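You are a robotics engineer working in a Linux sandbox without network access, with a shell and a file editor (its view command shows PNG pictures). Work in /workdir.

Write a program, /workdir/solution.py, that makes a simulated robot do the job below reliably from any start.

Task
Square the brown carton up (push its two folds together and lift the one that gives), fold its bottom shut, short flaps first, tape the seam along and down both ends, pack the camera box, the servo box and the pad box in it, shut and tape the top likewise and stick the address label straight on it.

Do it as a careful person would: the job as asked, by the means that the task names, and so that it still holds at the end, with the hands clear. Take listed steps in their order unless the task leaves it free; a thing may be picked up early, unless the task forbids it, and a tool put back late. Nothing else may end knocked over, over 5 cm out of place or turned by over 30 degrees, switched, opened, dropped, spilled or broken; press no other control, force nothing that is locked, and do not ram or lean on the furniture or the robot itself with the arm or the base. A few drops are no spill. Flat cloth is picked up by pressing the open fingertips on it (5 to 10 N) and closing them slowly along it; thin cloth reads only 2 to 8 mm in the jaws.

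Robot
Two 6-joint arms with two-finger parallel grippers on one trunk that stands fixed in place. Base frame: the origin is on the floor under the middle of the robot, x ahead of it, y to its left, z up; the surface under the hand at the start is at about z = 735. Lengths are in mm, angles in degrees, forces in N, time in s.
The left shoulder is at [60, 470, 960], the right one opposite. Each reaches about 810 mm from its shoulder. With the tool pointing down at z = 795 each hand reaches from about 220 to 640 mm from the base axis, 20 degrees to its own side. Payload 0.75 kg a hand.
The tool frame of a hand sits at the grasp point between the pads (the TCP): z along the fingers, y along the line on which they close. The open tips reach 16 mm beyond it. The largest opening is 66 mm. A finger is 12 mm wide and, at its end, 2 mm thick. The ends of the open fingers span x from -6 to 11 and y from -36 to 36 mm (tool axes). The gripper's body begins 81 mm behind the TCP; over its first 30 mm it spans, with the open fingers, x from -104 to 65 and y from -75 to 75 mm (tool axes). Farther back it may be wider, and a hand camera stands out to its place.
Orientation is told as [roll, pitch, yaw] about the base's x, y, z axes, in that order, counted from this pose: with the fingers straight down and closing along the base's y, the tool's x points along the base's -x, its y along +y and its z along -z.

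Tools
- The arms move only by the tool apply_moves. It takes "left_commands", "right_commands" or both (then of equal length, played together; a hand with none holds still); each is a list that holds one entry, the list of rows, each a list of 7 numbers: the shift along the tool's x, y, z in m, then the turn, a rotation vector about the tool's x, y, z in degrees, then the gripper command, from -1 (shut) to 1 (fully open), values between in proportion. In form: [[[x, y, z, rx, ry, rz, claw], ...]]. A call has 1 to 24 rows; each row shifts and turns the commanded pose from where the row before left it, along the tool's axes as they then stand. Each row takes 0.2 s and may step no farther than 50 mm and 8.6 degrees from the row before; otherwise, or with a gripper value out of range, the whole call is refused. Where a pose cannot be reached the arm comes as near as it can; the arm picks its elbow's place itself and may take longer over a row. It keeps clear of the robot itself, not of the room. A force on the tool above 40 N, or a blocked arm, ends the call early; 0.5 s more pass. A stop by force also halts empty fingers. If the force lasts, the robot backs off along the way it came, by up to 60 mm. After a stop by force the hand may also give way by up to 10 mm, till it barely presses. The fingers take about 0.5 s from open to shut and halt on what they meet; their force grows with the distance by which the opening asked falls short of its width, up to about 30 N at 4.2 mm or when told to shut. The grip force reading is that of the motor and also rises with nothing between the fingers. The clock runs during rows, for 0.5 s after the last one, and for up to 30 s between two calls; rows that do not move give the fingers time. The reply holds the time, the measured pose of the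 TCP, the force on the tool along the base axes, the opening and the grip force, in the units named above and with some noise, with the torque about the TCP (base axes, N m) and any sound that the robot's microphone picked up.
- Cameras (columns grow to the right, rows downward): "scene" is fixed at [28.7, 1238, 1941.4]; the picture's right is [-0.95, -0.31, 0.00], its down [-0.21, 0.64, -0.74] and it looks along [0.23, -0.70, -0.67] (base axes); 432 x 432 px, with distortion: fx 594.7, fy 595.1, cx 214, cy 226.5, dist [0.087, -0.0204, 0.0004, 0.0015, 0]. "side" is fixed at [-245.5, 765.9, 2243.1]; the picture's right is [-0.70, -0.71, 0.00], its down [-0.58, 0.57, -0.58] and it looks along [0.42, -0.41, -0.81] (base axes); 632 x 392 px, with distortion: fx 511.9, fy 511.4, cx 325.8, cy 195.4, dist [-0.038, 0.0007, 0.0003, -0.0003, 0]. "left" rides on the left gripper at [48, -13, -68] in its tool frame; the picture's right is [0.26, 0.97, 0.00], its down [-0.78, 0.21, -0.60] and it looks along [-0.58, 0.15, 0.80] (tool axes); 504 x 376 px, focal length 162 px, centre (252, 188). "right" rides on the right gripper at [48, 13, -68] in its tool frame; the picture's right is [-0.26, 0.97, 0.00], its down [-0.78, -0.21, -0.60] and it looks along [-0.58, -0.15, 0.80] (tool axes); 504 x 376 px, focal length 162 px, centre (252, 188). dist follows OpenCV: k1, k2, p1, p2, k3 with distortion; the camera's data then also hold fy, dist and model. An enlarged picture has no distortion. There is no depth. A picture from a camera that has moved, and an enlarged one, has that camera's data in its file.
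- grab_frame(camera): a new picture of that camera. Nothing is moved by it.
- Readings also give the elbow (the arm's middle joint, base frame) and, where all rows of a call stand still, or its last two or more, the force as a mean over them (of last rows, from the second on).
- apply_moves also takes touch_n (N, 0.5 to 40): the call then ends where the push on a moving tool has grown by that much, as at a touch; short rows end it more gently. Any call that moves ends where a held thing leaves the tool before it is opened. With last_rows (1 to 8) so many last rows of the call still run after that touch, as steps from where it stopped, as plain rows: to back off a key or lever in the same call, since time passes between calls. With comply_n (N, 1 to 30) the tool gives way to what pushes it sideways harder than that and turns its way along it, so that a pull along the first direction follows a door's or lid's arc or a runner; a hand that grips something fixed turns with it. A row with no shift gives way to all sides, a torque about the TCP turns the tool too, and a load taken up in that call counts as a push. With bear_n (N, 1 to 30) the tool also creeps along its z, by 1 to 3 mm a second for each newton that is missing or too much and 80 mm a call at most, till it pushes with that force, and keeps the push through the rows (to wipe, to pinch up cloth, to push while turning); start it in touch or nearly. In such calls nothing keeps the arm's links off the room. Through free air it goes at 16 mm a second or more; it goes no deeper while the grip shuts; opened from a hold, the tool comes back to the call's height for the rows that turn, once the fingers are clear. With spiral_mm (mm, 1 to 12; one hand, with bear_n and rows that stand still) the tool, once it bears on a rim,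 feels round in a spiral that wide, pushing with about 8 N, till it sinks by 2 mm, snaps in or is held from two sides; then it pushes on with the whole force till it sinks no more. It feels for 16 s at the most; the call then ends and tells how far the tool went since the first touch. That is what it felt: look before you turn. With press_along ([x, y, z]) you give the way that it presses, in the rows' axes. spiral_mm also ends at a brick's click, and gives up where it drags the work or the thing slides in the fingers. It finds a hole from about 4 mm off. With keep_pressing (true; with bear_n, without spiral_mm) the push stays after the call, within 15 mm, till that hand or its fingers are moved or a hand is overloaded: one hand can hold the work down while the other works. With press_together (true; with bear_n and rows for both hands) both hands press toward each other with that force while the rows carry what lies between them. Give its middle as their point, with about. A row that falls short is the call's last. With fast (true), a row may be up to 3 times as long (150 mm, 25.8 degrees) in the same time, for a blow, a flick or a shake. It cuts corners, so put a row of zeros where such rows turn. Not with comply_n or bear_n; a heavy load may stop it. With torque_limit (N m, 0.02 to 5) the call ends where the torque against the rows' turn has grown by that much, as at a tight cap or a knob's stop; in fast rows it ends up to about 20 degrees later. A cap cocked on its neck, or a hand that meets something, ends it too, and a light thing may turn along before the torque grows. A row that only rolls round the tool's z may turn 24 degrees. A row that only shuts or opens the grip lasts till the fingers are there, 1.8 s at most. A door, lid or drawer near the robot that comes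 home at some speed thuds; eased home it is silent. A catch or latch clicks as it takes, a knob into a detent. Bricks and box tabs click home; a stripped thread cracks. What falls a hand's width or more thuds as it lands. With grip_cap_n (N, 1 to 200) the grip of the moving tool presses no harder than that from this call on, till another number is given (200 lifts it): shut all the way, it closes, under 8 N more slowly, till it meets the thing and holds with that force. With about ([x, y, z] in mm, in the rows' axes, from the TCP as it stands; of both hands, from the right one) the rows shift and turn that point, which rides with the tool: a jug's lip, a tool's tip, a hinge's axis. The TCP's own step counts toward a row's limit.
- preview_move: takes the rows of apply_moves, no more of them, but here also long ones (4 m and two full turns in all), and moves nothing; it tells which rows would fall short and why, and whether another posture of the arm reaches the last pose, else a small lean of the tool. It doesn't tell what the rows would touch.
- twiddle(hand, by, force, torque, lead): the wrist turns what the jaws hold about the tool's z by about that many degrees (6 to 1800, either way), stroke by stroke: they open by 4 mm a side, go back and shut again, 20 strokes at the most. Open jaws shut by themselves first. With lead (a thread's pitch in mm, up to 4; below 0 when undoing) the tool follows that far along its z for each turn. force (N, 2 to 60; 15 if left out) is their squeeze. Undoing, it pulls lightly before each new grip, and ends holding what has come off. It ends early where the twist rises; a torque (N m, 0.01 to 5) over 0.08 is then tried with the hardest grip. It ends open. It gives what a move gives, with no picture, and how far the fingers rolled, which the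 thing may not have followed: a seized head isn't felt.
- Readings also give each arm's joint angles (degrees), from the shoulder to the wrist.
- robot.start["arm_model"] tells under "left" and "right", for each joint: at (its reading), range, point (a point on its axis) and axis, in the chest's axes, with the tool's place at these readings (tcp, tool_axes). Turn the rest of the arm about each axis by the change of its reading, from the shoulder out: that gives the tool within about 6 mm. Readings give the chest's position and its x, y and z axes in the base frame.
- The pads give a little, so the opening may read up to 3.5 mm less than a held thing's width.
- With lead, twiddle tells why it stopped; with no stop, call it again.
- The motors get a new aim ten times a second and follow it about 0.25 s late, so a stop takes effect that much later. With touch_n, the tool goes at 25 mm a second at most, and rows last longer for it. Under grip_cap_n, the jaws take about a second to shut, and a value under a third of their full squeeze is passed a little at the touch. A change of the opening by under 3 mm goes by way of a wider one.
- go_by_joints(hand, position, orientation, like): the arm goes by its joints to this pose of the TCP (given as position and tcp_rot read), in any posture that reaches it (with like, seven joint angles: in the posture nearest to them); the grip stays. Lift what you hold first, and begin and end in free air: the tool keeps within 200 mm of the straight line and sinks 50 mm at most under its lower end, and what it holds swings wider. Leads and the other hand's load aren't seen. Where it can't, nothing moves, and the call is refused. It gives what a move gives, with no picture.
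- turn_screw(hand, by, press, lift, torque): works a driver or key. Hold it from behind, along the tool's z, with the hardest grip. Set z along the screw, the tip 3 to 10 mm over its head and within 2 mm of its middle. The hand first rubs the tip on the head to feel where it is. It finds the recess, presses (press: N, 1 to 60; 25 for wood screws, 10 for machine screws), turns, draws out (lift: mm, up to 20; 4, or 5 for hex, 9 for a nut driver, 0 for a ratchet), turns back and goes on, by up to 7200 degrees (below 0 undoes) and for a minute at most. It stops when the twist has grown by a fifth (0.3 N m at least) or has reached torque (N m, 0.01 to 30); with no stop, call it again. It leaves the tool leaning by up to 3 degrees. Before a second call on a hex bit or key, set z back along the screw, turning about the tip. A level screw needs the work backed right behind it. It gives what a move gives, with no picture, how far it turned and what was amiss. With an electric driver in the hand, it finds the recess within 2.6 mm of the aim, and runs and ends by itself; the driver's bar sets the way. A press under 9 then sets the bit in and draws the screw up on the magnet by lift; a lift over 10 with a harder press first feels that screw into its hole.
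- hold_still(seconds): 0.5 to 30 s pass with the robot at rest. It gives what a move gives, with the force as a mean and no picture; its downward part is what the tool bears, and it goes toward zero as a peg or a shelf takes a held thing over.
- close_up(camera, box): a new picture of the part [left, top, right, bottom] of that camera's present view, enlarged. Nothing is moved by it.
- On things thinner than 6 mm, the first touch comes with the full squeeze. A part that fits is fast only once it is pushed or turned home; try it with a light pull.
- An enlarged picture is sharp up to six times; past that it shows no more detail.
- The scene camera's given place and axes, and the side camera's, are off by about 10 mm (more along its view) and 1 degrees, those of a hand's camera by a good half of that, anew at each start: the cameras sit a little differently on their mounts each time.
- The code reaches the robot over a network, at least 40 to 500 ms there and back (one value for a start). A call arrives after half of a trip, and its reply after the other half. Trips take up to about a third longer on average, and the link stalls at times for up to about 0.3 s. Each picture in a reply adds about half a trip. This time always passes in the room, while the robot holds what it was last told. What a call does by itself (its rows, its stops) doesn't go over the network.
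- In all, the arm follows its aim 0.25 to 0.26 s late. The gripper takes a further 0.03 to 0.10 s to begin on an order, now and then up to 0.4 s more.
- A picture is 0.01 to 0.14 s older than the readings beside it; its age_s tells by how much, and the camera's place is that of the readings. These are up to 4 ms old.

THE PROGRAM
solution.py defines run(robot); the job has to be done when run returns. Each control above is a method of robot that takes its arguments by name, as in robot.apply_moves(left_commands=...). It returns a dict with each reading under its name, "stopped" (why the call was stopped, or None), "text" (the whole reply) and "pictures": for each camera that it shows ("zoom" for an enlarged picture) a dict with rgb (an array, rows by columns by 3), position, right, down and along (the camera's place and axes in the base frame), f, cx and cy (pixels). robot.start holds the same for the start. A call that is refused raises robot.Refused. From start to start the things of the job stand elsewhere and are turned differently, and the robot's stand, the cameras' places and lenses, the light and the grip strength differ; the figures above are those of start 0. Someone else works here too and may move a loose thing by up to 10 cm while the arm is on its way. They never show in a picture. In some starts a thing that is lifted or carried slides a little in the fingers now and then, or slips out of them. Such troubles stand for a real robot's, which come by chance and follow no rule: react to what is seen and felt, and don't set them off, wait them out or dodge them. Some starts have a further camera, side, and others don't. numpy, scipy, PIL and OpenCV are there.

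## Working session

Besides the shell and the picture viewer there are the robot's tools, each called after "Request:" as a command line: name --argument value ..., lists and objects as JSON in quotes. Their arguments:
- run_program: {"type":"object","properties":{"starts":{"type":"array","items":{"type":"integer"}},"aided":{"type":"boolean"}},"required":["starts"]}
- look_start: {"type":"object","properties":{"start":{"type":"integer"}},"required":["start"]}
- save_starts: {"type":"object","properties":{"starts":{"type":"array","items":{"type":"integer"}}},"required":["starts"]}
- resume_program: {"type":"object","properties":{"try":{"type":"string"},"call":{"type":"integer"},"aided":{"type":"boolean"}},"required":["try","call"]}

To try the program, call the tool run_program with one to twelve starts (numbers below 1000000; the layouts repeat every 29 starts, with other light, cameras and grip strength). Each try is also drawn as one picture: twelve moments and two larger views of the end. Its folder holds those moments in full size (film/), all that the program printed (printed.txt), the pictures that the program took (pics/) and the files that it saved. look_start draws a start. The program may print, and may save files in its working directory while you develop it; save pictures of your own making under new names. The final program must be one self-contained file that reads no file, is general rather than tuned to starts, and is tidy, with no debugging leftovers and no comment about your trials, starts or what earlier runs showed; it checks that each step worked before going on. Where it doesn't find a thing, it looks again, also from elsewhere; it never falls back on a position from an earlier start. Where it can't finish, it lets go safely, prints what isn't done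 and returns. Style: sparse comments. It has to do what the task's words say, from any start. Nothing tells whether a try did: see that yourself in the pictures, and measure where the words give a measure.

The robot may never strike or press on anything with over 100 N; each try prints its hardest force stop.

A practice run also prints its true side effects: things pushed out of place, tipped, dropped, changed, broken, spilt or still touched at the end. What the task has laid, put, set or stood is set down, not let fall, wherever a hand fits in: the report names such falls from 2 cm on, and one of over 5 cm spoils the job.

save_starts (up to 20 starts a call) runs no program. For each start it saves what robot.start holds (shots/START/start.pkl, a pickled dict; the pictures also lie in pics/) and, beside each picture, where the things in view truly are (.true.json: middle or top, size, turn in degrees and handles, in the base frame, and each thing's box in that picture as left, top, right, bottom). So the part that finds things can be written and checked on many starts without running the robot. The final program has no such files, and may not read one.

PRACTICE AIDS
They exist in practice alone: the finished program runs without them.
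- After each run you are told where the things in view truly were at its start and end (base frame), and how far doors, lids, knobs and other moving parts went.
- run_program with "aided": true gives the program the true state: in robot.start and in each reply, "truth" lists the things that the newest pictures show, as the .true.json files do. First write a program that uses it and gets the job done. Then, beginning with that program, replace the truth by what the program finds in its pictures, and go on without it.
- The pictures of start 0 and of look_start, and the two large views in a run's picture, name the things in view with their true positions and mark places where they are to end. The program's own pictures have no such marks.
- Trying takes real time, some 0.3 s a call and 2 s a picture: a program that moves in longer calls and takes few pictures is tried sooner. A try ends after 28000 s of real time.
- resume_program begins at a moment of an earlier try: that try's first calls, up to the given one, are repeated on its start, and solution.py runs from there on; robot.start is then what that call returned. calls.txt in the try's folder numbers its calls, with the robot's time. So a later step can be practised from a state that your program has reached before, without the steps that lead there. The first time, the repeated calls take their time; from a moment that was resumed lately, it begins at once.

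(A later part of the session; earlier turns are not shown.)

```bash
cd /workdir; cat dev/src/a_geometry.py dev/src/c_motion.py
```

```text
"""Makes up a carton, packs three boxes in it, tapes it shut and labels it. Units: mm, degrees, N."""
import re
from itertools import product
from typing import Callable, NamedTuple

import cv2
import numpy as np
from scipy import ndimage
from scipy.spatial.transform import Rotation

LEFT, RIGHT = 'left', 'right'
SIDE = {LEFT: 1, RIGHT: -1}
OTHER = {LEFT: RIGHT, RIGHT: LEFT}
EX, EY, EZ = np.eye(3)
ZERO = np.zeros(3)
TABLE = 735.0
norm = np.linalg.norm


class Trouble(Exception):
    """A step did not go as planned."""


class Refusal(Trouble):
    """The robot turned a call down, and nothing moved."""


# ---------------------------------------------------------------- geometry

def vec(*values):
    return np.array(values, float)


def unit(v):
    return v / norm(v)


def sin(angle):
    return np.sin(np.radians(angle))


def cos(angle):
    return np.cos(np.radians(angle))


def level(heading):
    return vec(cos(heading), sin(heading), 0)


def heading(v):
    return np.degrees(np.arctan2(v[1], v[0]))


def wrap(angle, period=360):
    return (angle + period / 2) % period - period / 2


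def turn(rotation_vector):
    return cv2.Rodrigues(np.radians(rotation_vector))[0]


def turn_between(R0, R1):
    return np.degrees(Rotation.from_matrix(R0.T @ R1).as_rotvec())


def leaning(direction, angle):
    """Straight down, swung toward a level direction."""
    return direction * sin(angle) - EZ * cos(angle)


def aim(z, x):
    y = unit(np.cross(z, x))
    return np.c_[np.cross(y, unit(z)), y, unit(z)]


class Frame(NamedTuple):
    """A level frame with the axes e (along) and w (across, to the left of e)."""
    x: float
    y: float
    yaw: float
    z: float = TABLE

    @property
    def e(self):
        return level(self.yaw)

    @property
    def w(self):
        return level(self.yaw + 90)

    @property
    def R(self):
        return turn(self.yaw * EZ)

    def at(self, along=0, across=0, up=0):
        return vec(self.x, self.y, self.z + up) + along * self.e + across * self.w

    def shifted(self, along, across=0, yaw=0):
        return Frame(*self.at(along, across)[:2], self.yaw + yaw, self.z)

    def toward(self, other, share):
        return Frame(*(vec(*self) + share * (vec(*other) - vec(*self))))

    def near(self, other, mm, degrees):
        return np.hypot(self.x - other.x, self.y - other.y) < mm and abs(wrap(self.yaw - other.yaw, 180)) < degrees


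class Pose(NamedTuple):
    """Where a hand is to be, its opening (None keeps it) and the force that it is to exert."""
    hand: str
    p: np.ndarray
    R: np.ndarray
    jaw: float = None
    push: np.ndarray = ZERO

    def moved(self, shift):
        return self._replace(p=self.p + shift, push=ZERO)

    def opened(self, jaw):
        return self._replace(jaw=jaw)


TIP = vec(2.5, 0, 16)


def fingertip(hand, point, R, normal=ZERO, jaw=0, force=0):
    """The pose whose fingertips touch a surface with this outward normal."""
    stand_off = 5.1 * abs(normal @ R[:, 0]) + 2 * abs(normal @ R[:, 1])
    return Pose(hand, point + stand_off * normal - R @ TIP, R, jaw, -force * normal)


# ---------------------------------------------------------------- kinematics

UPPER_ARM, FOREARM, HAND = vec(59.55, 0, 300), 300.0, 200.0
LOWEST, HIGHEST = vec(-175, -104, 2, -175, -105, -175), vec(175, 70, 178, 175, 126, 175)
FLANGE = np.array([EZ, EY, -EX])
DOWN = np.diag([-1.0, 1.0, -1.0])


def shoulder(hand):
    return vec(60, 470 * SIDE[hand], 960)


def chain(hand, q):
    """The tool's place and axes, and the axis and a pivot of each joint."""
    mirror = -SIDE[hand]
    R1 = turn(mirror * q[0] * EZ)
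    R3 = R1 @ turn((q[1] + q[2] - 90) * EY)
    R4 = R3 @ turn(mirror * q[3] * EX)
    R6 = R4 @ turn(q[4] * EY) @ turn(mirror * q[5] * EX)
    base = shoulder(hand)
    elbow = base + R1 @ turn(q[1] * EY) @ UPPER_ARM
    wrist = elbow + FOREARM * R3[:, 0]
    axes = np.array([mirror * EZ, R1[:, 1], R1[:, 1], mirror * R3[:, 0], R4[:, 1], mirror * R6[:, 0]])
    return wrist + HAND * R6[:, 0], R6 @ FLANGE, axes, np.array([base, base, elbow, wrist, wrist, wrist])


def forward(hand, q):
    return Pose(hand, *chain(hand, q)[:2])


def wrist_reach(pose):
    return pose.p - HAND * pose.R[:, 2] - shoulder(pose.hand)


def postures(pose):
    """Both sets of joint angles that give a pose; out of reach, the arm is stretched toward it."""
    mirror, reach, upper = -SIDE[pose.hand], wrist_reach(pose), norm(UPPER_ARM)
    out, yaw = norm(reach[:2]), heading(reach)
    corner = (upper ** 2 + reach @ reach - FOREARM ** 2) / (2 * upper * norm(reach))
    lean = heading((reach[2], out)) - np.degrees(np.arccos(np.clip(corner, -1, 1)))
    slope = lean + wrap(heading((reach[2] - upper * cos(lean), out - upper * sin(lean))) - lean)
    lift = lean - heading(UPPER_ARM[::-2])
    M = (turn(yaw * EZ) @ turn((slope - 90) * EY)).T @ pose.R @ FLANGE.T
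    twist, bend, roll = heading((-M[2, 0], M[1, 0])), np.degrees(np.arccos(np.clip(M[0, 0], -1, 1))), heading(M[0, :0:-1])
    return [vec(mirror * yaw, lift, slope - lift, mirror * wrap(twist + flip), sign * bend, mirror * wrap(roll + flip))
            for flip, sign in ((0, 1), (180, -1))]


def inverse(pose, near):
    options = postures(pose)
    for q in options:
        q[3:] = near[3:] + wrap(q[3:] - near[3:])
    return min(options, key=lambda q: np.abs(q - near).sum())


def headroom(q):
    return min((q - LOWEST).min(), (HIGHEST - q).min())


def easiest_posture(path):
    """How far a path of poses keeps from joint limits and singularities, and the posture to begin it in."""
    steps = [path[0]]
    for a, b in zip(path, path[1:]):
        swing = turn_between(a.R, b.R)
        count = int(max(norm(b.p - a.p) / 60, norm(swing) / 15)) + 1
        steps += [Pose(a.hand, a.p + t * (b.p - a.p), a.R @ turn(t * swing)) for t in np.arange(1, count + 1) / count]
    rated = []
    for first in postures(path[0]):
        q, ease = first, 40
        for pose in steps:
            q = inverse(pose, q)
            ease = min(ease, headroom(q), abs(q[4]) - 5, (600 - norm(wrist_reach(pose))) / 2)
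        rated.append((ease, first))
    return max(rated, key=lambda r: r[0])


def easiest(options, legs):
    """The first option that leaves the arms enough freedom, or else the most; legs gives its poses for one or both."""
    return max(options, key=lambda option: min(18, *(easiest_posture(path)[0] for path in zip(*legs(option)))))


def within_reach(pose, axis=None, limit=588):
    """Leans the hand about its fingertips, if need be about a given axis, till the arm reaches it."""
    tip = pose.p + pose.R @ TIP
    for _ in range(45):
        reach = wrist_reach(pose)
        if norm(reach) < limit:
            break
        about = np.cross(pose.R[:, 2], reach)
        R = turn(unit(about) if axis is None else np.sign(about @ axis) * axis) @ pose.R
        pose = pose._replace(p=tip - R @ TIP, R=R)
    return pose


def torques(axes, pivots, point, force):
    return (axes * np.cross(point - pivots, force)).sum(1) / 1000


def levers(hand, q):
    """The joint torques of a unit weight each at the elbow, the wrist and the gripper."""
    p, R, axes, pivots = chain(hand, q)
    masses = (pivots[2], 2), (pivots[3], 3), (p - R @ vec(10, 0, 100), 6)
    return sum(torques(axes, pivots, point, -EZ) * (np.arange(6) < joints) for point, joints in masses)


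# ---------------------------------------------------------------- motion

GIVE = vec(.35, .28, .12, .8, .3, 4)  # degrees per N m
DETOURS = (12, 0), (25, 0), (12, 25), (25, 25), (25, 50), (40, 50)


def claw(opening):
    return float(np.clip(opening / 33 - 1, -1, 1))


def between(q0, q1, step):
    count = int(np.abs(q1 - q0).max() / step) + 1
    return [q0 + t * (q1 - q0) for t in np.arange(1, count + 1) / count]


class Arm:
    """Turns true joint angles into commands that allow for the joints' offsets, sag and friction."""

    def __init__(self, hand, rig):
        self.hand, self.rig = hand, rig
        self.jaw, self.weight, self.contact = 66, 0, TIP
        self.way = np.zeros(6)

    def restart(self, q, command):
        self.q, self.command, self.trim, self.push = q, command, np.zeros(6), ZERO

    @property
    def goal(self):
        return forward(self.hand, self.q)._replace(jaw=self.jaw, push=self.push)

    def solve(self, pose, near):
        q = inverse(pose, near)
        if headroom(q) < 0 or norm(forward(self.hand, q).p - pose.p) > 2:
            raise Trouble(f'the {self.hand} hand cannot reach {pose.p.round()}')
        return q

    def corrected(self):
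        p, R, axes, pivots = chain(self.hand, self.q)
        own, load = levers(self.hand, self.q), torques(axes, pivots, p + 60 * R[:, 0], -self.weight * EZ)
        sag = own * vec(0, 1.05, .5, 5, 3, 0) + vec(.04, .2, .1, 0, -.08, .1) + GIVE * load
        friction = vec(.22, .4 + .75 * abs(own[1]) + .13 * abs(load[1]), .5, .22, .32, .3)
        lead = GIVE * torques(axes, pivots, p + R @ self.contact, self.push)
        q = self.q - self.rig[self.hand][6:] - sag + friction * self.way + self.trim + lead
        return np.clip(q, LOWEST + .3, HIGHEST - .3)

    def row(self, q, jaw, push):
        self.way = np.clip(self.way + (q - self.q) / .15, -1, 1)
        self.trim *= np.exp(-np.abs(q - self.q) / 10)
        self.q, self.jaw, self.push = q, jaw, push
        was, to = self.command, forward(self.hand, self.corrected())
        shift, swing = was.R.T @ (to.p - was.p), turn_between(was.R, to.R)
        shift, swing = shift / max(1, norm(shift) / 49.5), swing / max(1, norm(swing) / 8.55)
        self.command = Pose(self.hand, was.p + was.R @ shift, was.R @ turn(swing))
        return [*(shift / 1000).tolist(), *swing.tolist(), claw(jaw)]


class Body:
    """The robot's arms and cameras."""

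    def __init__(self, robot):
        self.robot, self.reply, self.heard = robot, robot.start, []
        pictures = robot.start['pictures']
        self.rig = Rig(dict.fromkeys([*SIDE, *pictures]))
        self.fixed = [View(self.rig, camera, pictures[camera]) for camera in pictures if camera not in SIDE]
        self.arms = {hand: Arm(hand, self.rig) for hand in SIDE}
        self.restart()

    def call(self, control, **arguments):
        try:
            reply = getattr(self.robot, control)(**arguments)
        except self.robot.Refused as refusal:
            raise Refusal(str(refusal))
        self.reply = {**self.reply, **reply}
        for sounds in re.findall(r'heard: (.*)', reply['text']):
            self.heard += re.findall(r'\w+', sounds)
        return reply

    def reading(self, hand):
        R = Rotation.from_euler('xyz', self.reply[hand + '_tcp_rot'], degrees=True).as_matrix() @ DOWN
        return Pose(hand, vec(*self.reply[hand + '_position']), R)

    def read_joints(self, hand):
        return inverse(self.reading(hand), np.delete(vec(*self.reply[hand + '_joint angles']), 2))

    def joints(self, hand):
        return self.read_joints(hand) + self.rig[hand][6:]

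    def pose(self, hand):
        return forward(hand, self.joints(hand))

    def opening(self, hand):
        return self.reply[hand + '_opening']

    def restart(self):
        for hand, arm in self.arms.items():
            arm.restart(self.joints(hand), self.reading(hand))

    def check(self, hands):
        if self.reply['stopped']:
            self.restart()
            raise Trouble(self.reply['stopped'])
        for hand in hands:
            if norm(self.pose(hand).p - self.arms[hand].goal.p) > 35:
                raise Trouble(f'the {hand} hand is held back')

    def send(self, tracks):
        for i in range(0, max(map(len, tracks.values())), 24):
            self.call('apply_moves', **{hand + '_commands': [[self.arms[hand].row(*step) for step in track[i:i + 24]]]
                                        for hand, track in tracks.items()})
            self.check(tracks)

    def go(self, *legs, speed=150):
        """Moves in straight lines; a leg is one pose, or a list of one for each hand."""
        legs = [[leg] if isinstance(leg, Pose) else leg for leg in legs]
        now = {pose.hand: self.arms[pose.hand].goal for leg in legs for pose in leg}
        joints, tracks = {hand: self.arms[hand].q for hand in now}, {hand: [] for hand in now}
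        for leg in legs:
            to = {**now, **{pose.hand: pose.opened(now[pose.hand].jaw) if pose.jaw is None else pose for pose in leg}}
            swing = {hand: turn_between(now[hand].R, to[hand].R) for hand in now}
            count = 1 + int(max(max(norm(to[hand].p - was.p) / (.2 * speed), norm(swing[hand]) / min(7, speed / 12),
                                    norm(to[hand].push - was.push) / 4) for hand, was in now.items()))
            for t in np.arange(1, count + 1) / count:
                poses = [Pose(hand, was.p + t * (to[hand].p - was.p), was.R @ turn(t * swing[hand])) for hand, was in now.items()]
                solved = {pose.hand: self.arms[pose.hand].solve(pose, joints[pose.hand]) for pose in poses}
                rows = 1 + int(max(np.abs(solved[hand] - joints[hand]).max() for hand in now) / 10)
                for (hand, was), k in product(now.items(), np.arange(1, rows + 1) / rows):
                    push = was.push + t * (to[hand].push - was.push)
                    tracks[hand].append((joints[hand] + k * (solved[hand] - joints[hand]), to[hand].jaw, push))
                joints = solved
            now = to
        self.send(tracks)

    def swing(self, hand, *stops):
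        """Moves by the joints through postures, smoothly enough for a load."""
        track = [self.arms[hand].q]
        for q in stops:
            poses = [forward(hand, track[-1] + t * (q - track[-1])) for t in np.linspace(0, 1, 9)]
            rows = 8 * max(max(norm(a.p - b.p) / 40, norm(turn_between(a.R, b.R)) / 7.5) for a, b in zip(poses, poses[1:]))
            track += between(track[-1], q, min(10, np.abs(q - track[-1]).max() / (rows + 1) + .01))
        self.send({hand: [(q, self.arms[hand].jaw, ZERO) for q in track[1:]]})

    def jump(self, hand, q):
        arm = self.arms[hand]
        was = dict(vars(arm))
        arm.way = np.sign(q - self.joints(hand))
        arm.restart(q, None)
        like = arm.corrected()
        arm.command = forward(hand, like)
        angles = Rotation.from_matrix(arm.command.R @ DOWN).as_euler('xyz', degrees=True)
        try:
            self.call('go_by_joints', hand=hand, position=arm.command.p.tolist(), orientation=angles.tolist(),
                      like=np.insert(like, 2, 0).tolist())
        except Refusal:
            vars(arm).update(was)
            return False
        self.check([hand])
        return True

    def travel(self, hand, goal, gap):
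        """Moves the empty hand to a posture, by a detour where the direct way passes too near to things."""
        arm, other = self.arms[hand], self.arms[OTHER[hand]].goal
        start, other_hand = arm.q, placed(GRIPPER, other.R, other.p)

        def room(joints):
            points = np.vstack([hand_points(forward(hand, q).opened(arm.jaw)) for q in joints])
            return min(gap(points).min(), distance(other_hand, points).min() - 15, points[:, 2].min() - TABLE)

        routes = [[goal]] + [[q - vec(out, lift, 0, 0, 0, 0) for q in (start, goal)] + [goal] for lift, out in DETOURS]
        wanted, rated = min(30, .8 * room([start, goal]) - 2), []
        for route in routes:
            rated.append((room([q for a, b in zip([start] + route, route) for q in between(a, b, 4)]), route))
            if rated[-1][0] >= wanted:
                break
        for stop in max(rated, key=lambda r: r[0])[1]:
            there = np.abs(stop - arm.q).max() < .5
            for stride in 100, 360, 40:
                there = there or all(self.jump(hand, q) for q in between(arm.q, stop, stride))
            if not there:
                self.swing(hand, stop)

    def trim(self, *hands):
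        """Lets the next moves make up for what the free hands now lack of their goals."""
        for hand in hands:
            self.arms[hand].trim += .9 * (self.arms[hand].q - self.joints(hand))

    def jaws(self, hand, opening):
        arm = self.arms[hand]
        self.send({hand: [(arm.q, opening, arm.push)] * 4})
        return self.opening(hand)

    def wait(self, seconds):
        self.call('hold_still', seconds=seconds)

    def view(self, hand):
        picture = self.call('grab_frame', camera=hand)['pictures'][hand]
        return View(self.rig, hand, picture, self.read_joints(hand))

    def look(self, point, radius, hands=SIDE):
        """Views from the hands, and of the place from each fixed camera that has it in its picture."""
        views = [self.view(hand) for hand in hands]
        for wide in self.fixed:
            wide.place(np.zeros(6))
            pixel, depth = wide.project(point)
            low, high = (np.clip(pixel + k * radius * wide.focal / depth, 0, wide.size) for k in (-1, 1))
            if (high - low).min() > 30:
                zoom = self.call('close_up', camera=wide.camera, box=[int(v) for v in (*low, *high)])
                views.append(View(self.rig, wide.camera, zoom['pictures']['zoom']))
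        return views
```

```bash
cd /workdir; sed -n 1,345p dev/src/f_job.py
```

```text
# ---------------------------------------------------------------- the job

MIDDLE = vec(480, 0, TABLE)
OPEN, TUCKED, SPRUNG, SHUT = (0, 0, 0, 0), (0, 86, 0, 86), (50, 88, 50, 88), (90, 90, 90, 90)
SPREAD, SPREAD_TUCKED = (-48, 0, -48, 0), (-48, 86, -48, 86)


class Workplace(Body):
    """Finds things and gets about between them."""

    def __init__(self, robot):
        super().__init__(robot)
        self.bench, self.places = Bench(), {}
        self.carton, self.shear, self.flaps = None, 2, OPEN

    def approach(self, *path):
        """Brings a hand to the first pose of a path, in the posture that suits all of it."""
        hand, jaw = path[0].hand, 66 if path[0].jaw is None else path[0].jaw
        if jaw < self.arms[hand].jaw:
            self.jaws(hand, jaw)
        self.travel(hand, easiest_posture(path)[1], self.bench.gap)
        if jaw > self.arms[hand].jaw:
            self.jaws(hand, jaw)

    def approach_both(self, *legs):
        for path in zip(*legs):
            self.approach(*path)

    def rest(self, *hands):
        for hand in hands or SIDE:
            self.approach(resting(hand))

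    def note(self, name, place):
        self.places[name] = place
        self.bench.bulk[name] = put(KINDS[name].bulk, place)
        return place

    def spot(self, name, views, guess=None):
        """A thing's place, near the guess or else anywhere; None if the views do not show it."""
        kind = KINDS[name]

        def shape(x):
            return put(kind.parts, Frame(*x, kind.z))

        if guess is None:
            allowed = self.bench.gap(GRID + (kind.z + 5) * EZ, name, 'unknown') > 5
            guess = search(views, shape, kind.look, kind.yaws, vec(*MIDDLE[:2], kind.z), allowed)
            allowed &= norm(GRID[..., :2] - guess[:2], axis=-1) < 60
            guess = search(views, shape, kind.look, kind.yaws, vec(*guess[:2], kind.z), allowed)
        x, support = fit(views, shape, kind.look, guess[:3], (15, 15, 10))
        within = np.vstack([.6 * solid.points @ axes.T + middle for solid, axes, middle in shape(x)])
        if any(share > .5 and kind.look.colour(view.colours(within)).mean() > .15 for view, share in zip(views, support)):
            return Frame(*x, kind.z)

    def find(self, name, views=None):
        """Looks where the thing was last seen, then all over the table, then from other places."""
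        hand, known = KINDS[name].hand, self.places.get(name)
        place = known and self.spot(name, self.look(known.at(), 320 if name == 'carton' else 190, [hand]), known)
        place = place or self.spot(name, views or self.look(MIDDLE, 750, [hand]))
        for x, y in (340, 340), (300, 500), (440, 200), (300, 150), (480, 440):
            if not place:
                self.approach(lookout(hand, x, y))
                place = self.spot(name, self.look(MIDDLE, 750, [hand]))
        if not place:
            raise Trouble(f'the {name} is nowhere to be seen')
        return self.note(name, place)

    def come_near(self, name, path_to):
        """Hovers at a thing till it is seen to be still there; path_to gives the hand's poses for a place."""
        for _ in range(4):
            place = self.places[name]
            path = path_to(place)
            self.approach(*path)
            if self.find(name).near(place, 10, 8) and norm(self.arms[path[0].hand].goal.p - path[0].p) < 5:
                return self.places[name]
        raise Trouble(f'the {name} does not stay put')

    def fit_carton(self, shape, guesses, spread, height):
        """The best fit from the guesses at the carton's state, searching for its place if it has strayed."""
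        place = self.carton[:3]
        for hands_aside in (False, True):
            views = self.look(self.carton._replace(z=height).at(), 300)
            if hands_aside:
                near = self.carton._replace(z=height).at()
                place = search(views[2:] or views, lambda x: shape(vec(*x, *guesses[0])), CARTON_LOOK,
                               self.carton.yaw + np.arange(-60, 61, 10), near, norm(GRID - near * (1, 1, 0), axis=-1) < 160)
            fits = [fit(views, shape, CARTON_LOOK, (*place, *guess), spread, (28, 16, 8, 4, 2.5)) for guess in guesses]
            x, support = max(fits, key=lambda f: f[1].sum())
            if np.sort(support)[-2:].mean() > .35:
                self.bench.bulk['carton'] = shape(x)
                return x
            for hand in SIDE:
                self.approach(lookout(hand, 300, 440) if not hands_aside else resting(hand))
        raise Trouble('the carton is not as it should be')

    def locate_lying(self, *shears):
        x = self.fit_carton(lying_carton, [[shear] for shear in shears], (20, 20, 8, 15), TABLE + 70)
        self.carton, self.shear = Frame(*x[:3]), x[3]
        return self.carton

    def locate(self, *states):
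        """The standing carton's rim; states are the flap angles that it may have."""
        rim = self.carton.z
        x = self.fit_carton(lambda x: standing_carton(x, rim), [(90, *flaps) for flaps in states or [self.flaps]],
                            (15, 15, 6, 1.5, 8, 8, 8, 8), rim - 40)
        self.carton, self.flaps = Frame(*x[:3], rim), x[4:]
        return self.carton

    def in_hand(self, hand, parts, look, grip):
        """How a held thing has slid in the fingers: along them, across them and in pitch."""
        view, tool = self.view(hand), self.pose(hand)
        fits = [fit([view], lambda x: placed(placed(parts, *grip.slid(*x)), tool.R, tool.p), look,
                    (0, 0, pitch, 0), (6, 3, 6, 3), (12, 8, 4, 2, 1)) for pitch in (0, -12, 12, -24)]
        x, support = max(fits, key=lambda f: f[1][0] - .003 * abs(f[0][2]))
        return x[:3] if support[0] > .35 else ZERO


class Job(Workplace):
    def __init__(self, robot):
        super().__init__(robot)
        self.station = self.gun_rest = self.flat_goal = None
        self.held = {}
        self.overfold = 134

    def attempt(self, step, *arguments):
        for tries_left in (2, 1, 0):
            try:
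                return step(*arguments)
            except Trouble:
                self.let_go()
                if not tries_left:
                    raise

    def let_go(self):
        """Backs both hands off, sets down what they hold and parks them."""
        for hand, arm in self.arms.items():
            now = arm.goal
            for retreat in (self.go, within_reach(now.moved(45 * EZ - 25 * now.R[:, 2]))), (self.put_back, hand), (self.rest, hand):
                try:
                    retreat[0](retreat[1])
                except Trouble:
                    pass

    def put_back(self, hand):
        name, grip = self.held.get(hand, (None, None))
        if name and self.opening(hand) > 12:
            if name == 'tape gun':
                self.put_gun()
            else:
                place = self.places[name]
                over, down = (grip.pose(hand, place.R, place.at(up=up)) for up in (190, 0))
                self.go(within_reach(over), down.moved(20 * EZ))
                self.go(down, speed=30)
                self.jaws(hand, 66)
                self.go(down.moved(80 * EZ))
        self.held.pop(hand, None)
        self.arms[hand].weight, self.arms[hand].contact = 0, TIP

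    # Getting ready

    def calibrate(self):
        """Fits the errors of arms and cameras to many views of the flat carton."""
        kind = KINDS['carton']

        def shape(x):
            return put(kind.parts, Frame(*x))

        for hand in SIDE:
            self.approach(lookout(hand))
        guess = search(self.look(MIDDLE, 750), shape, kind.look, kind.yaws, MIDDLE, GRID[..., 0] < 700)
        target = Frame(*guess).at(SHORT / 2)
        before, views = self.look(target, 300), []
        for hand in SIDE:
            for q in calibration_postures(hand, target, self.bench.gap):
                self.travel(hand, q, self.bench.gap)
                views.append(self.view(hand))
            self.approach(lookout(hand))
        views = before + views + self.look(target, 300)
        self.rig.values[:] = 0
        x, support = fit(views, shape, kind.look, guess, (30, 30, 8), (55, 40, 25, 12, 6, 3, 2), self.rig)
        if np.median(support) < .4 or np.abs(support[:len(before)] - support[-len(before):]).max() > .3:
            self.rig.values[:] = 0
            raise Trouble('the views of the carton disagree')
        self.note('carton', Frame(*x))
        return views

    def survey(self):
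        self.bench, self.places = Bench(), {}
        views = self.calibrate()
        overview = self.look(MIDDLE, 750)
        for name in 'tape gun', 'label', *BOXES:
            self.find(name, overview)
        self.bench.map(views + overview)
        self.station, self.gun_rest = plan_station(self.bench, self.places['tape gun'])

    def nudge_gun(self):
        if self.places['tape gun'].near(self.gun_rest, 10, 6):
            return
        grip = self.grip_gun()
        self.go(self.arms[RIGHT].goal.moved(12 * EZ), grip.pose(RIGHT, self.gun_rest.R, self.gun_rest.at(up=12)), speed=50)
        self.lower_gun(grip)
        self.approach(lookout(RIGHT))

    def slide_box(self, name, keep_out=()):
        """Draws a box out of the way and into reach, with the fingertips on its top."""
        top = BOXES[name][2] / 2

        def press(place, up, force=0):
            return pressing(LEFT, place.at(up=top + up) - 7 * way, force, 26)

        for _ in range(5):
            place = self.places[name]
            goal = plan_box(self.bench, name, place, self.station, keep_out)
            if goal.near(place, 1, 1):
                return
            way = unit(goal.at() - place.at())
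            self.approach(press(place, 60), press(place, 0), press(goal, 0))
            if self.find(name).near(place, 8, 10):
                self.go(press(place, 8))
                self.go(press(place, 1), press(place, -1, 4), speed=30)
                self.go(press(goal, -1, 4), speed=60)
                self.go(press(goal, 3), press(goal, 70), speed=80)
                self.note(name, goal)
                self.jaws(LEFT, 66)
                self.find(name)

    def make_room(self):
        """Moves the boxes and the flat carton to where the work needs them."""
        for _ in range(4):
            flat = self.places['carton']
            goal = plan_flat(self.bench, flat)
            hands = [part for pose in squaring_poses(goal) for part in placed(GRIPPER + FINGERS, pose.R, pose.p)]
            for name in sorted(BOXES, key=lambda name: -self.places[name].y):
                self.slide_box(name, flat_sweep(flat, goal) + hands)
            if flat.near(goal, 10, 4):
                break
            self.approach_both(dragging(flat, 70), dragging(flat, 0), dragging(goal, 0))
            if self.find('carton').near(flat, 10, 4):
                self.go(dragging(flat, 12))
                self.go(dragging(flat, 2), dragging(flat, -1, 6), speed=30)
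                self.go(*[dragging(flat.toward(goal, t), -1, 6) for t in (.25, .5, .75, 1)], speed=60)
                self.go(dragging(goal, 3), dragging(goal, 80), speed=80)
                self.note('carton', goal)
            self.rest()
            self.find('carton')
        self.carton = self.places['carton']

    # Making the carton up

    def pry(self, hand):
        """Pushes the folds together and, if the one on this hand's side gives, lifts it."""
        self.make_room()
        flat, stop = self.carton if hand == RIGHT else self.carton.shifted(SHORT, 0, 180), OTHER[hand]
        apart = [stopping(flat, stop, 0, -18), lifting(flat, hand, 2.5).moved(30 * flat.e)]
        above = [pose.moved(55 * EZ) for pose in apart]
        squeeze = [[stopping(flat, stop, 0, 7), lifting(flat, hand, angle)] for angle in (2.5, 2.5, 7, 11, 15, 20, 25)]
        rise = [[stopping(flat, stop, angle), lifting(flat, hand, angle)] for angle in range(30, 96, 5)]
        self.approach_both(above, apart, rise[-1])
        if not self.find('carton').near(self.carton, 5, 2):
            return
        self.go([pose.moved(10 * EZ) for pose in apart], speed=60)
        self.trim(*SIDE)
        self.go(apart, *squeeze, speed=28)
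        x, support = fit(self.look(flat.at(75, 0, 30), 300), lying_carton, CARTON_LOOK, (*flat[:3], 22), (4, 4, 2, 15))
        if x[3] < 12 or support.max() < .4:
            self.go(*squeeze[:1:-1], apart, above, speed=60)
            self.rest()
            self.find('carton')
            return
        self.go(*rise, speed=80)
        self.carton = flat._replace(yaw=self.carton.yaw)
        self.wait(4)
        self.go(*rise[:3:-1], [stopping(flat, stop, 50, -20), lifting(flat, hand, 35)], speed=80)
        self.go([above[0], lifting(flat, hand, 35).moved(50 * flat.e)])
        self.rest()
        self.locate_lying(90 + 45 * SIDE[hand], 90 + 65 * SIDE[hand], 90 + 88 * SIDE[hand])

    def bend_past_square(self):
        """Bends the open tube so far that it springs back to square."""
        hand = RIGHT if self.shear < 90 else LEFT
        flat, stop, start = self.carton.shifted(0, 0, 180 * (hand == LEFT)), OTHER[hand], 90 - abs(self.shear - 90)
        slant = easiest((0, -.2, .2, .7), lambda slant: [[straddling(flat, hand, slant, a)] for a in (start - 8, 70, 92)])
        apart = [stopping(flat, stop, start, -20), straddling(flat, hand, slant, start, off=45)]
        rise = [[stopping(flat, stop, angle), straddling(flat, hand, slant, angle, force)]
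                for angle, force in zip(np.linspace(start, 92, 10), np.linspace(0, 12, 10))]
        over = [shearing(flat, stop, angle, 0, force) for angle, force in np.linspace((92, 12), (self.overfold, 5), 9)]
        away = rise[-1][0].moved(25 * EZ - 60 * flat.e)
        self.approach(apart[0].moved(50 * EZ), apart[0], rise[-1][0], away, over[0], over[-1])
        self.approach(apart[1].moved(20 * EZ), apart[1], rise[-1][1])
        self.go(apart, speed=80)
        self.go(*rise, speed=60)
        self.go(away, away.moved(150 * EZ), shearing(flat, stop, 92, 30), shearing(flat, stop, 92, 10))
        self.go(shearing(flat, stop, 92, 1), over[0], speed=30)
        self.go(straddling(flat, hand, slant, 92))
        self.jaws(hand, 66)
        self.go(straddling(flat, hand, slant, 92, off=70).opened(66), speed=80)
        self.go(*over, speed=60)
        self.wait(8)
        self.go(*[shearing(flat, stop, angle, up) for angle, up in np.linspace((self.overfold, 0), (100, 12), 7)], speed=50)
        self.go(shearing(flat, stop, 100, 70))
        self.rest()
        self.locate_lying(90, 70, 110, self.shear)
        self.overfold = np.clip(self.overfold + (self.shear - 90) * SIDE[hand], 120, 150)

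    def square(self):
        for hand in RIGHT, RIGHT, RIGHT, LEFT, RIGHT, LEFT, RIGHT, LEFT:
            if abs(self.shear - 90) < 5:
                return
            if sin(self.shear) < .4:
                self.pry(hand)
            else:
                self.bend_past_square()
        raise Trouble('the carton does not stay square')

    def check_squeeze(self):
        """Hands that have lost the carton between them come closer than they are meant to."""
        spans = [norm(left.p - right.p) for left, right in (map(self.pose, SIDE), (arm.goal for arm in self.arms.values()))]
        if spans[0] < spans[1] - 5:
            raise Trouble('the carton is not firm between the hands')

    def tip_over(self):
        middle = self.carton.shifted(SHORT / 2 * cos(self.shear))._replace(z=TABLE + CARD + SHORT / 2)
        goal = Frame(max(self.station.x, self.bench.edge + 90), self.station.y + 30, -90, RIM_BOTTOM_UP)
        high, down = goal._replace(z=TABLE + 172), goal._replace(z=goal.z - 51)

        def clamp(frame, roll, up=0):
            return clamping(frame._replace(z=frame.z + up), roll, -3, 10)

        carry = [clamp(middle, 36, 65)] + [clamp(high, roll) for roll in (26, 6, -14, -34, -54)]
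        self.approach_both(clamping(middle._replace(z=middle.z + 50), 36, 50), clamping(middle, 36, 25), *carry)
        self.go(clamping(middle, 36, 25), clamping(middle, 36, 8))
        self.trim(*SIDE)
        self.go(clamping(middle, 36, 0), clamp(middle, 36), clamp(middle, 36, 15), speed=30)
        self.check_squeeze()
        self.go(*carry, speed=100)
        self.carton, self.flaps = goal, OPEN
        self.go(clamp(down, -54), speed=50)
        self.go(clamping(down, -54, 0), clamping(down, -54, 15), speed=40)
        self.go(clamping(down._replace(z=down.z + 80), -30, 100))
        self.rest()

    def stand_up(self):
        """Tips the tube over so that its bottom flaps point up."""
        if self.carton.z == TABLE:
            self.locate_lying(90, 65, 115)
```

```bash
cd /workdir; sed -n 345,700p dev/src/f_job.py
```

```text
            self.locate_lying(90, 65, 115)
            self.square()
            self.tip_over()
        self.locate()

    def fold_short_flaps(self):
        """Bends each in while the other hand backs the carton, then both well past level, so that they stay down."""
        rim, before = self.carton, self.flaps

        def both(*at):
            return [tucking(rim, hand, *at) for hand in SIDE]

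        deep = [both(*at) for at in ((33, 0), (24, -22), (18, -34), (12, -42))]
        self.approach_both(both(-42, 95, 22), both(-25, -8, 22), both(10, 50, 22), *deep)
        for hand in RIGHT, LEFT:
            backing = [tucking(rim, OTHER[hand], *at, 22) for at in ((-30, 60), (-25, -8), (-6, -8))]
            self.go([tucking(rim, hand, -30, 55, 22), backing[0]], *backing[1:], speed=80)
            self.go(*[tucking(rim, hand, *at) for at in ((10, 50, 22), (32, 25), (33, 0))], speed=50)
            self.go([tucking(rim, hand, 15, 70, 22), backing[1]], [tucking(rim, hand, -30, 70, 22), backing[0]], speed=100)
        self.go(both(0, 70), both(33, 50), deep[0], speed=80)
        self.go(*deep[1:], speed=40)
        self.wait(8)
        self.go(both(30, -5), both(20, 95), speed=100)
        self.rest()
        self.locate((before[0], 86, before[2], 86), (before[0], 15, before[2], 86), (before[0], 86, before[2], 15), before)
        if min(self.flaps[1::2]) < 55:
            raise Trouble('a short flap still stands')

    def go_to_station(self):
        """Slides and turns the carton by an upright long flap."""
        goal = self.station._replace(z=self.carton.z)
        for _ in range(3):
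            rim = self.carton
            if rim.near(goal, 10, 4):
                return
            way = [pinching(rim.toward(goal, t), 2, 0) for t in np.linspace(0, 1, 8)]
            self.approach(pinching(rim, 70, 44), *way)
            self.go(pinching(rim, 0, 44), speed=80)
            self.jaws(LEFT, 0)
            self.go(*way, speed=80)
            self.jaws(LEFT, 40)
            self.go(pinching(goal, 70, 40))
            self.carton = goal
            self.rest(LEFT)
            self.locate()
        if not self.carton.near(goal, 25, 8):
            raise Trouble('the carton cannot be moved into place')

    def fold_long_flaps(self):
        rim, before = self.carton, self.flaps
        start = min(*before[::2], 0) - 25
        above = [pose.moved(60 * EZ) for pose in folding(rim, start, 92)]
        self.approach_both(above, folding(rim, start, 65), folding(rim, 94))
        self.go(folding(rim, start, 90), folding(rim, start + 5, 65), speed=80)
        self.go(*[folding(rim, angle) for angle in np.linspace(start + 15, 94, 12)], speed=60)
        self.wait(5)
        self.go(folding(rim, 60), folding(rim, 0, 80), speed=100)
        self.rest()
        self.locate(SPRUNG, (0, 86, 0, 86), before)
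        if min(self.flaps[::2]) < 30:
            raise Trouble('a long flap does not stay folded')

    def turn_over(self):
        rim = self.carton
        middle = rim._replace(z=rim.z - 56.5)
        high, down = self.station._replace(yaw=rim.yaw, z=TABLE + 185), self.station._replace(yaw=rim.yaw, z=TABLE + 56)

        def pinch(frame, roll, tilt, up=0):
            return flipping(frame._replace(z=frame.z + up), roll, tilt, -1, 10)

        above = flipping(middle._replace(z=middle.z + 60), 0, 25, 45)
        carry = [pinch(middle, 0, 20, 20)] + [pinch(high, roll, 12 * cos(roll)) for roll in range(0, 181, 15)]
        carry += [pinch(down, 180, -30, 24)]
        self.approach_both(above, pinch(middle, 0, 25), *carry)
        self.go(flipping(middle, 0, 25, 25), flipping(middle, 0, 25, 6))
        self.go(flipping(middle, 0, 25, 0), pinch(middle, 0, 25), speed=30)
        self.go(*carry, speed=100)
        self.carton, self.flaps = down._replace(z=RIM_UPRIGHT), OPEN
        self.go(pinch(down, 180, -32), speed=30)
        self.go(flipping(down._replace(z=down.z + 2), 180, -32, 3), flipping(down._replace(z=down.z + 9), 180, -32, 25), speed=40)
        self.go(flipping(down._replace(z=down.z + 110), 180, -15, 60))
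        self.rest()
        self.locate()

    # Taping

    def grip_gun(self):
        gun = self.come_near('tape gun', lambda gun: [gripping(gun, 90), gripping(gun), gripping(gun, 180)])
        self.go(gripping(gun, 30), speed=100)
        self.trim(RIGHT)
        self.go(gripping(gun), speed=60)
        if not 17 < self.jaws(RIGHT, 0) < 26:
            self.jaws(RIGHT, 40)
            raise Trouble('the handle is not between the fingers')
        self.held[RIGHT] = 'tape gun', GUN_GRIPPED
        self.arms[RIGHT].weight = GUN_WEIGHT
        return GUN_GRIPPED

    def gun_grip(self):
        """How the gun now sits in the hand."""
        grip = self.held[RIGHT][1]
        slip = self.in_hand(RIGHT, GUN_RED, HELD_GUN_LOOK, grip)
        if np.abs(slip).max() > 1.2:
            grip = grip.slid(*slip)
            self.held[RIGHT] = 'tape gun', grip
        self.arms[RIGHT].contact = grip.p + grip.R @ GUN_ROLLER
        return grip

    def lower_gun(self, grip):
        down = grip.pose(RIGHT, self.gun_rest.R, self.gun_rest.at())
        self.go(down.moved(10 * EZ), speed=100)
        self.go(down.moved(-3 * EZ), speed=25)
        self.arms[RIGHT].weight, self.arms[RIGHT].contact = 0, TIP
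        self.go(down.moved(-EZ), speed=25)
        self.jaws(RIGHT, 40)
        del self.held[RIGHT]
        self.note('tape gun', self.gun_rest)
        self.go(down.moved(130 * EZ))

    def take_gun(self):
        grip, rim = self.grip_gun(), self.carton
        self.go(self.arms[RIGHT].goal.moved(180 * EZ), speed=200)
        stations = (170, 70, 0), (140, -45, -30), (125, 12, 0), (0, 12, 12), (-125, 12, 58), (-125, -50, 62)
        self.swing(RIGHT, WRIST_OVER, easiest_posture([rolling(rim, grip, *at) for at in stations])[1])

    def put_gun(self):
        grip = self.gun_grip()
        over = grip.pose(RIGHT, self.gun_rest.R, self.gun_rest.at(up=180))
        if self.arms[RIGHT].goal.R[2, 2] > -.7:
            self.go(rolling(self.carton, grip, 100, 70, 0), rolling(self.carton, grip, 170, 70, 0))
            self.swing(RIGHT, WRIST_OVER, postures(over)[0])
        grip = self.gun_grip()
        self.go(grip.pose(RIGHT, self.gun_rest.R, self.gun_rest.at(up=40)))
        self.lower_gun(grip)

    def roll(self, *stations, push=ZERO, twist=0, deeper=ZERO, speed=25):
        """Moves the roller through (along, up, lean) stations."""
        poses = [rolling(self.carton, self.held[RIGHT][1], *at, push, twist) for at in stations]
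        self.go(*[pose._replace(p=pose.p + deeper) for pose in poses], speed=speed)

    def lay(self, *stations, push, twist=0, speed=25):
        """Rolls over a stretch, bearing down more each time, till the tape is heard to run."""
        for extra in 0, 3.5, 7:
            if extra:
                self.roll(stations[0], deeper=-3 * unit(push))
            self.heard.clear()
            self.roll(*stations, push=push, twist=twist, deeper=extra * unit(push), speed=speed)
            if 'snap' in self.heard:
                raise Trouble('the tape has parted')
            if 'rip' in self.heard:
                return
        raise Trouble('the tape does not take')

    def tape_far_end(self):
        self.roll((160, 40, -5), (150, -42, -30), speed=150)
        self.gun_grip()
        self.roll((135, -42, -30), speed=50)
        self.roll((125, -42, -30))
        self.lay(*[(125, up, -30) for up in range(-42, -6, 7)], push=-5.5 * self.carton.e, twist=-5)
        self.roll((127, -7, -30))
        self.roll((127, 18, -20), (105, 18, 0), speed=40)

    def tape_seam(self):
        rim, push = self.carton, -8 * EZ
        self.gun_grip()
        self.roll((105, 12, 0))
        self.lay((105, 10, 0), (85, 10, 4), (65, 10, 8), push=push)
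        self.go(holding(rim, 0), holding(rim, 40).moved(-15 * rim.e), speed=60)
        self.go(steadying(rim, 60).moved(70 * rim.w - 40 * rim.e))
        for stretch in ((65, 8), (20, 11)), ((20, 11), (-30, 14)), ((-30, 14), (-70, 19)):
            self.lay(*[(along, 10, lean) for along, lean in stretch], push=push, speed=40)
        self.go(steadying(rim, 30), steadying(rim, 0), steadying(rim, -2, 15), speed=80)
        self.lay((-70, 10, 19), (-105, 10, 25), push=push, speed=40)

    def tape_near_end(self):
        """Rolls the tape down the near wall and draws it over the blade."""
        self.roll((-108, 14, 30), (-130, 14, 50), (-130, -16, 62), speed=40)
        self.gun_grip()
        self.roll((-125, -16, 62))
        self.lay(*[(-125, up, 62) for up in (-16, -22, -28, -34, -40, -43, -46)], push=5 * self.carton.e, twist=7)
        self.roll((-132, -46, 62), speed=40)
        for along in range(-150, -241, -15):
            self.roll((along, -45, 45), speed=60)
            if 'snap' in self.heard:
                break
        self.roll((along - 10, -35, 40), speed=60)

    def tape(self):
        rim = self.locate(self.flaps, SPRUNG, SHUT)
        self.take_gun()
        self.approach(holding(rim, 90), holding(rim, 0))
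        self.go(holding(rim, 10), speed=60)
        self.go(holding(rim, -1, 19), speed=30)
        self.tape_far_end()
        self.tape_seam()
        self.tape_near_end()
        self.go(steadying(rim, 0), steadying(rim, 60).moved(60 * rim.w))
        self.rest(LEFT)
        self.roll((-190, 60, 10), (0, 70, 10), speed=150)
        self.put_gun()
        self.rest(RIGHT)
        self.locate(SHUT, SPRUNG)
        if min(self.flaps[::2]) < 78:
            raise Trouble('the tape does not hold the flaps')

    # Packing

    def spread_long_flaps(self):
        rim = self.carton
        self.approach_both(spreading(rim, 8, 130), spreading(rim, 10), spreading(rim, -90))
        self.go(spreading(rim, 9, 90), spreading(rim, 10), speed=100)
        self.go(*[spreading(rim, angle) for angle in range(-10, -91, -10)], speed=60)
        self.wait(5)
        self.go(spreading(rim, -55), spreading(rim, -28, 60), spreading(rim, 0, 110), speed=100)
        self.rest()
        self.locate(SPREAD, OPEN)
        if max(self.flaps[::2]) > -25:
            raise Trouble('a long flap does not stay open')

    def plan_pick(self, name, place):
        """The grip and the hand's poses, from above the box to its seat."""
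        _, width, height = BOXES[name]
        plans = []
        for grip, yaw in product(box_grips(name, height), (0, 180)):
            R, jaw = turn(yaw * EZ) @ place.R, min(66, width + 18)
            above, down, lifted = (within_reach(grip.pose(LEFT, R, place.at(up=up), jaw), limit=596) for up in (65, 0, 190))
            path = [above, down, lifted, *packing(self.carton, name, grip, height)]
            room = self.bench.gap(hand_points(down), name).min()
            present = norm(turn_between(self.arms[LEFT].goal.R, above.R)) < 15
            plans.append((min(easiest_posture(path)[0], 20) - lack(room, 8) + 15 * present, grip, path))
        return max(plans, key=lambda plan: plan[0])[1:]

    def pack(self, name):
        _, width, height = BOXES[name]
        kind, rim = KINDS[name], self.locate()
        self.find(name)
        self.slide_box(name)
        place = self.come_near(name, lambda place: self.plan_pick(name, place)[1])
        grip, path = self.plan_pick(name, place)
        self.go(path[1].moved(25 * EZ), speed=100)
        self.trim(LEFT)
        self.go(path[1], speed=50)
        if abs(self.jaws(LEFT, 0) - width + 1.5) > 5:
            self.jaws(LEFT, path[1].jaw)
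            raise Trouble(f'the {name} is not between the fingers')
        self.held[LEFT] = name, grip
        self.go(path[2].opened(0), *packing(rim, name, grip, height)[:2])
        self.go(packing(rim, name, grip, height)[2], speed=80)
        look = kind.look._replace(outside=neither(kind.look.inside, black))
        grip = grip.slid(*self.in_hand(LEFT, kind.parts, look, grip))
        way = packing(rim, name, grip, height)
        self.go(way[3], speed=60)
        self.trim(LEFT)
        self.go(way[4], speed=40)
        self.jaws(LEFT, width + 5)
        del self.held[LEFT], self.bench.bulk[name]
        self.go(*way[3:0:-1], speed=100)
        self.jaws(LEFT, 66)
        along, across, _ = SEATS[name]
        seat = rim.shifted(along, across, 90)
        _, support = fit([self.view(LEFT)], lambda x: put(kind.parts, Frame(*x, FLOOR + height / 2)), kind.look, seat[:3], (8, 8, 6))
        self.rest(LEFT)
        if support.max() < .2:
            raise Trouble(f'the {name} is not in the carton')

    # The label

    def lay_label(self, rim):
        """Takes the label by its free edge and lays it down, the far edge first."""
        far_edge = rim.shifted(LABEL_SEAT[0] + 47, LABEL_SEAT[1])._replace(z=rim.z + CARD / 2)

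        def way(label, roll):
            edge = label.shifted(-50)
            return ([label_pinch(edge, roll, *at) for at in ((-25, 70, 24), (10, 0), (-30, 130))]
                    + [label_pinch(far_edge, roll, *at) for at in ((-62, 130), (-90, 8), (-125, 15))])

        label = self.find('label')
        roll = easiest((0, 180), lambda roll: [[pose] for pose in way(label, roll)])
        label = self.come_near('label', lambda label: way(label, roll))
        edge = label.shifted(-50)
        self.go(label_pinch(edge, roll, -15, 0))
        self.trim(RIGHT)
        self.go(label_pinch(edge, roll, 10, 0), speed=40)
        self.jaws(RIGHT, 0)
        self.go(label_pinch(edge, roll, -10, 12), label_pinch(edge, roll, -30, 60), speed=40)
        self.go(label_pinch(edge, roll, -30, 130), label_pinch(far_edge, roll, -65, 130))
        if self.spot('label', self.look(label.at(), 150, [RIGHT]), label):
            raise Trouble('the label has stayed on its feeder')
        self.go(label_pinch(far_edge, roll, -65, 80))
        self.go(*[label_pinch(far_edge, roll, *at) for at in ((-68, 55), (-77, 37), (-82, 22), (-85, 9))], speed=30)
        far_half = [(LABEL_SEAT[0] + along, LABEL_SEAT[1]) for along in (36, 20)]
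        self.approach(dabbing(rim, 60, 60, 90), dabbing(rim, *far_half[0], 0))
        self.go(dabbing(rim, *far_half[0], 40))
        self.dab(rim, *far_half)
        self.go(label_pinch(far_edge, roll, -86, 11, 10))
        self.go(label_pinch(far_edge, roll, -103, 11), label_pinch(far_edge, roll, -128, 15), speed=30)
        self.go(label_pinch(far_edge, roll, -150, 80), speed=80)
        self.go(self.arms[LEFT].goal.moved(15 * EZ), dabbing(rim, 30, 60, 80))
        self.rest()

    def label_on(self, rim):
        """The label's place along and across the carton's top and its skew; None if it is not there."""
        top, views = rim._replace(z=rim.z + CARD), self.look(rim.at(), 170)
        fits = [fit(views, lambda x: put(LABEL, top.shifted(*x)), LABEL_LOOK, (along, LABEL_SEAT[1], 0), (15, 10, 8),
                    (24, 12, 6, 3)) for along in LABEL_SEAT[0] + vec(0, -30, 30)]
        x, support = max(fits, key=lambda f: f[1].sum())
        return x if support.max() > .45 else None

    def stick_label(self):
        rim = self.locate(SHUT)
        if self.label_on(rim) is None:
            self.lay_label(rim)
        place = self.label_on(rim)
        if place is not None:
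            spots = [place[:2] + (along, across) for along in (42, 21, 0, -21, -42) for across in (0, 27, -27)]
            self.approach(dabbing(rim, *spots[0], 70), *[dabbing(rim, *spot, 0) for spot in spots[2::6]])
            self.dab(rim, *spots)
            self.go(self.arms[LEFT].goal.moved(15 * EZ), dabbing(rim, 30, 60, 80))
            self.rest(LEFT)
            place = self.label_on(rim)
        if place is None or abs(place[2]) > 6:
            raise Trouble('the label does not lie straight on the top')

    def dab(self, rim, *spots):
        """Presses each spot, and stays on the last."""
        legs = [pose for spot in spots for pose in (dabbing(rim, *spot, 12), dabbing(rim, *spot, 2), dabbing(rim, *spot, -1, 8),
                                                   dabbing(rim, *spot, -1, 8), dabbing(rim, *spot, 2), dabbing(rim, *spot, 12))]
        self.go(self.arms[LEFT].goal.moved(12 * EZ), *legs[:-2], speed=50)

    def steps(self):
        return [('survey the bench', self.survey), ('make room for the carton', self.nudge_gun), ('lay the carton ready', self.make_room),
                ('square the carton', self.square), ('stand it bottom up', self.stand_up),
                ('fold the short bottom flaps', self.fold_short_flaps), ('move it beside the gun', self.go_to_station),
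                ('fold the long bottom flaps', self.fold_long_flaps), ('tape the bottom', self.tape),
                ('turn it upright', self.turn_over), ('line it up', self.go_to_station), ('open the top', self.spread_long_flaps),
                *[(f'pack the {name}', self.pack, name) for name in BOXES],
                ('fold the short top flaps', self.fold_short_flaps), ('fold the long top flaps', self.fold_long_flaps),
                ('tape the top', self.tape), ('stick the label on', self.stick_label)]
```

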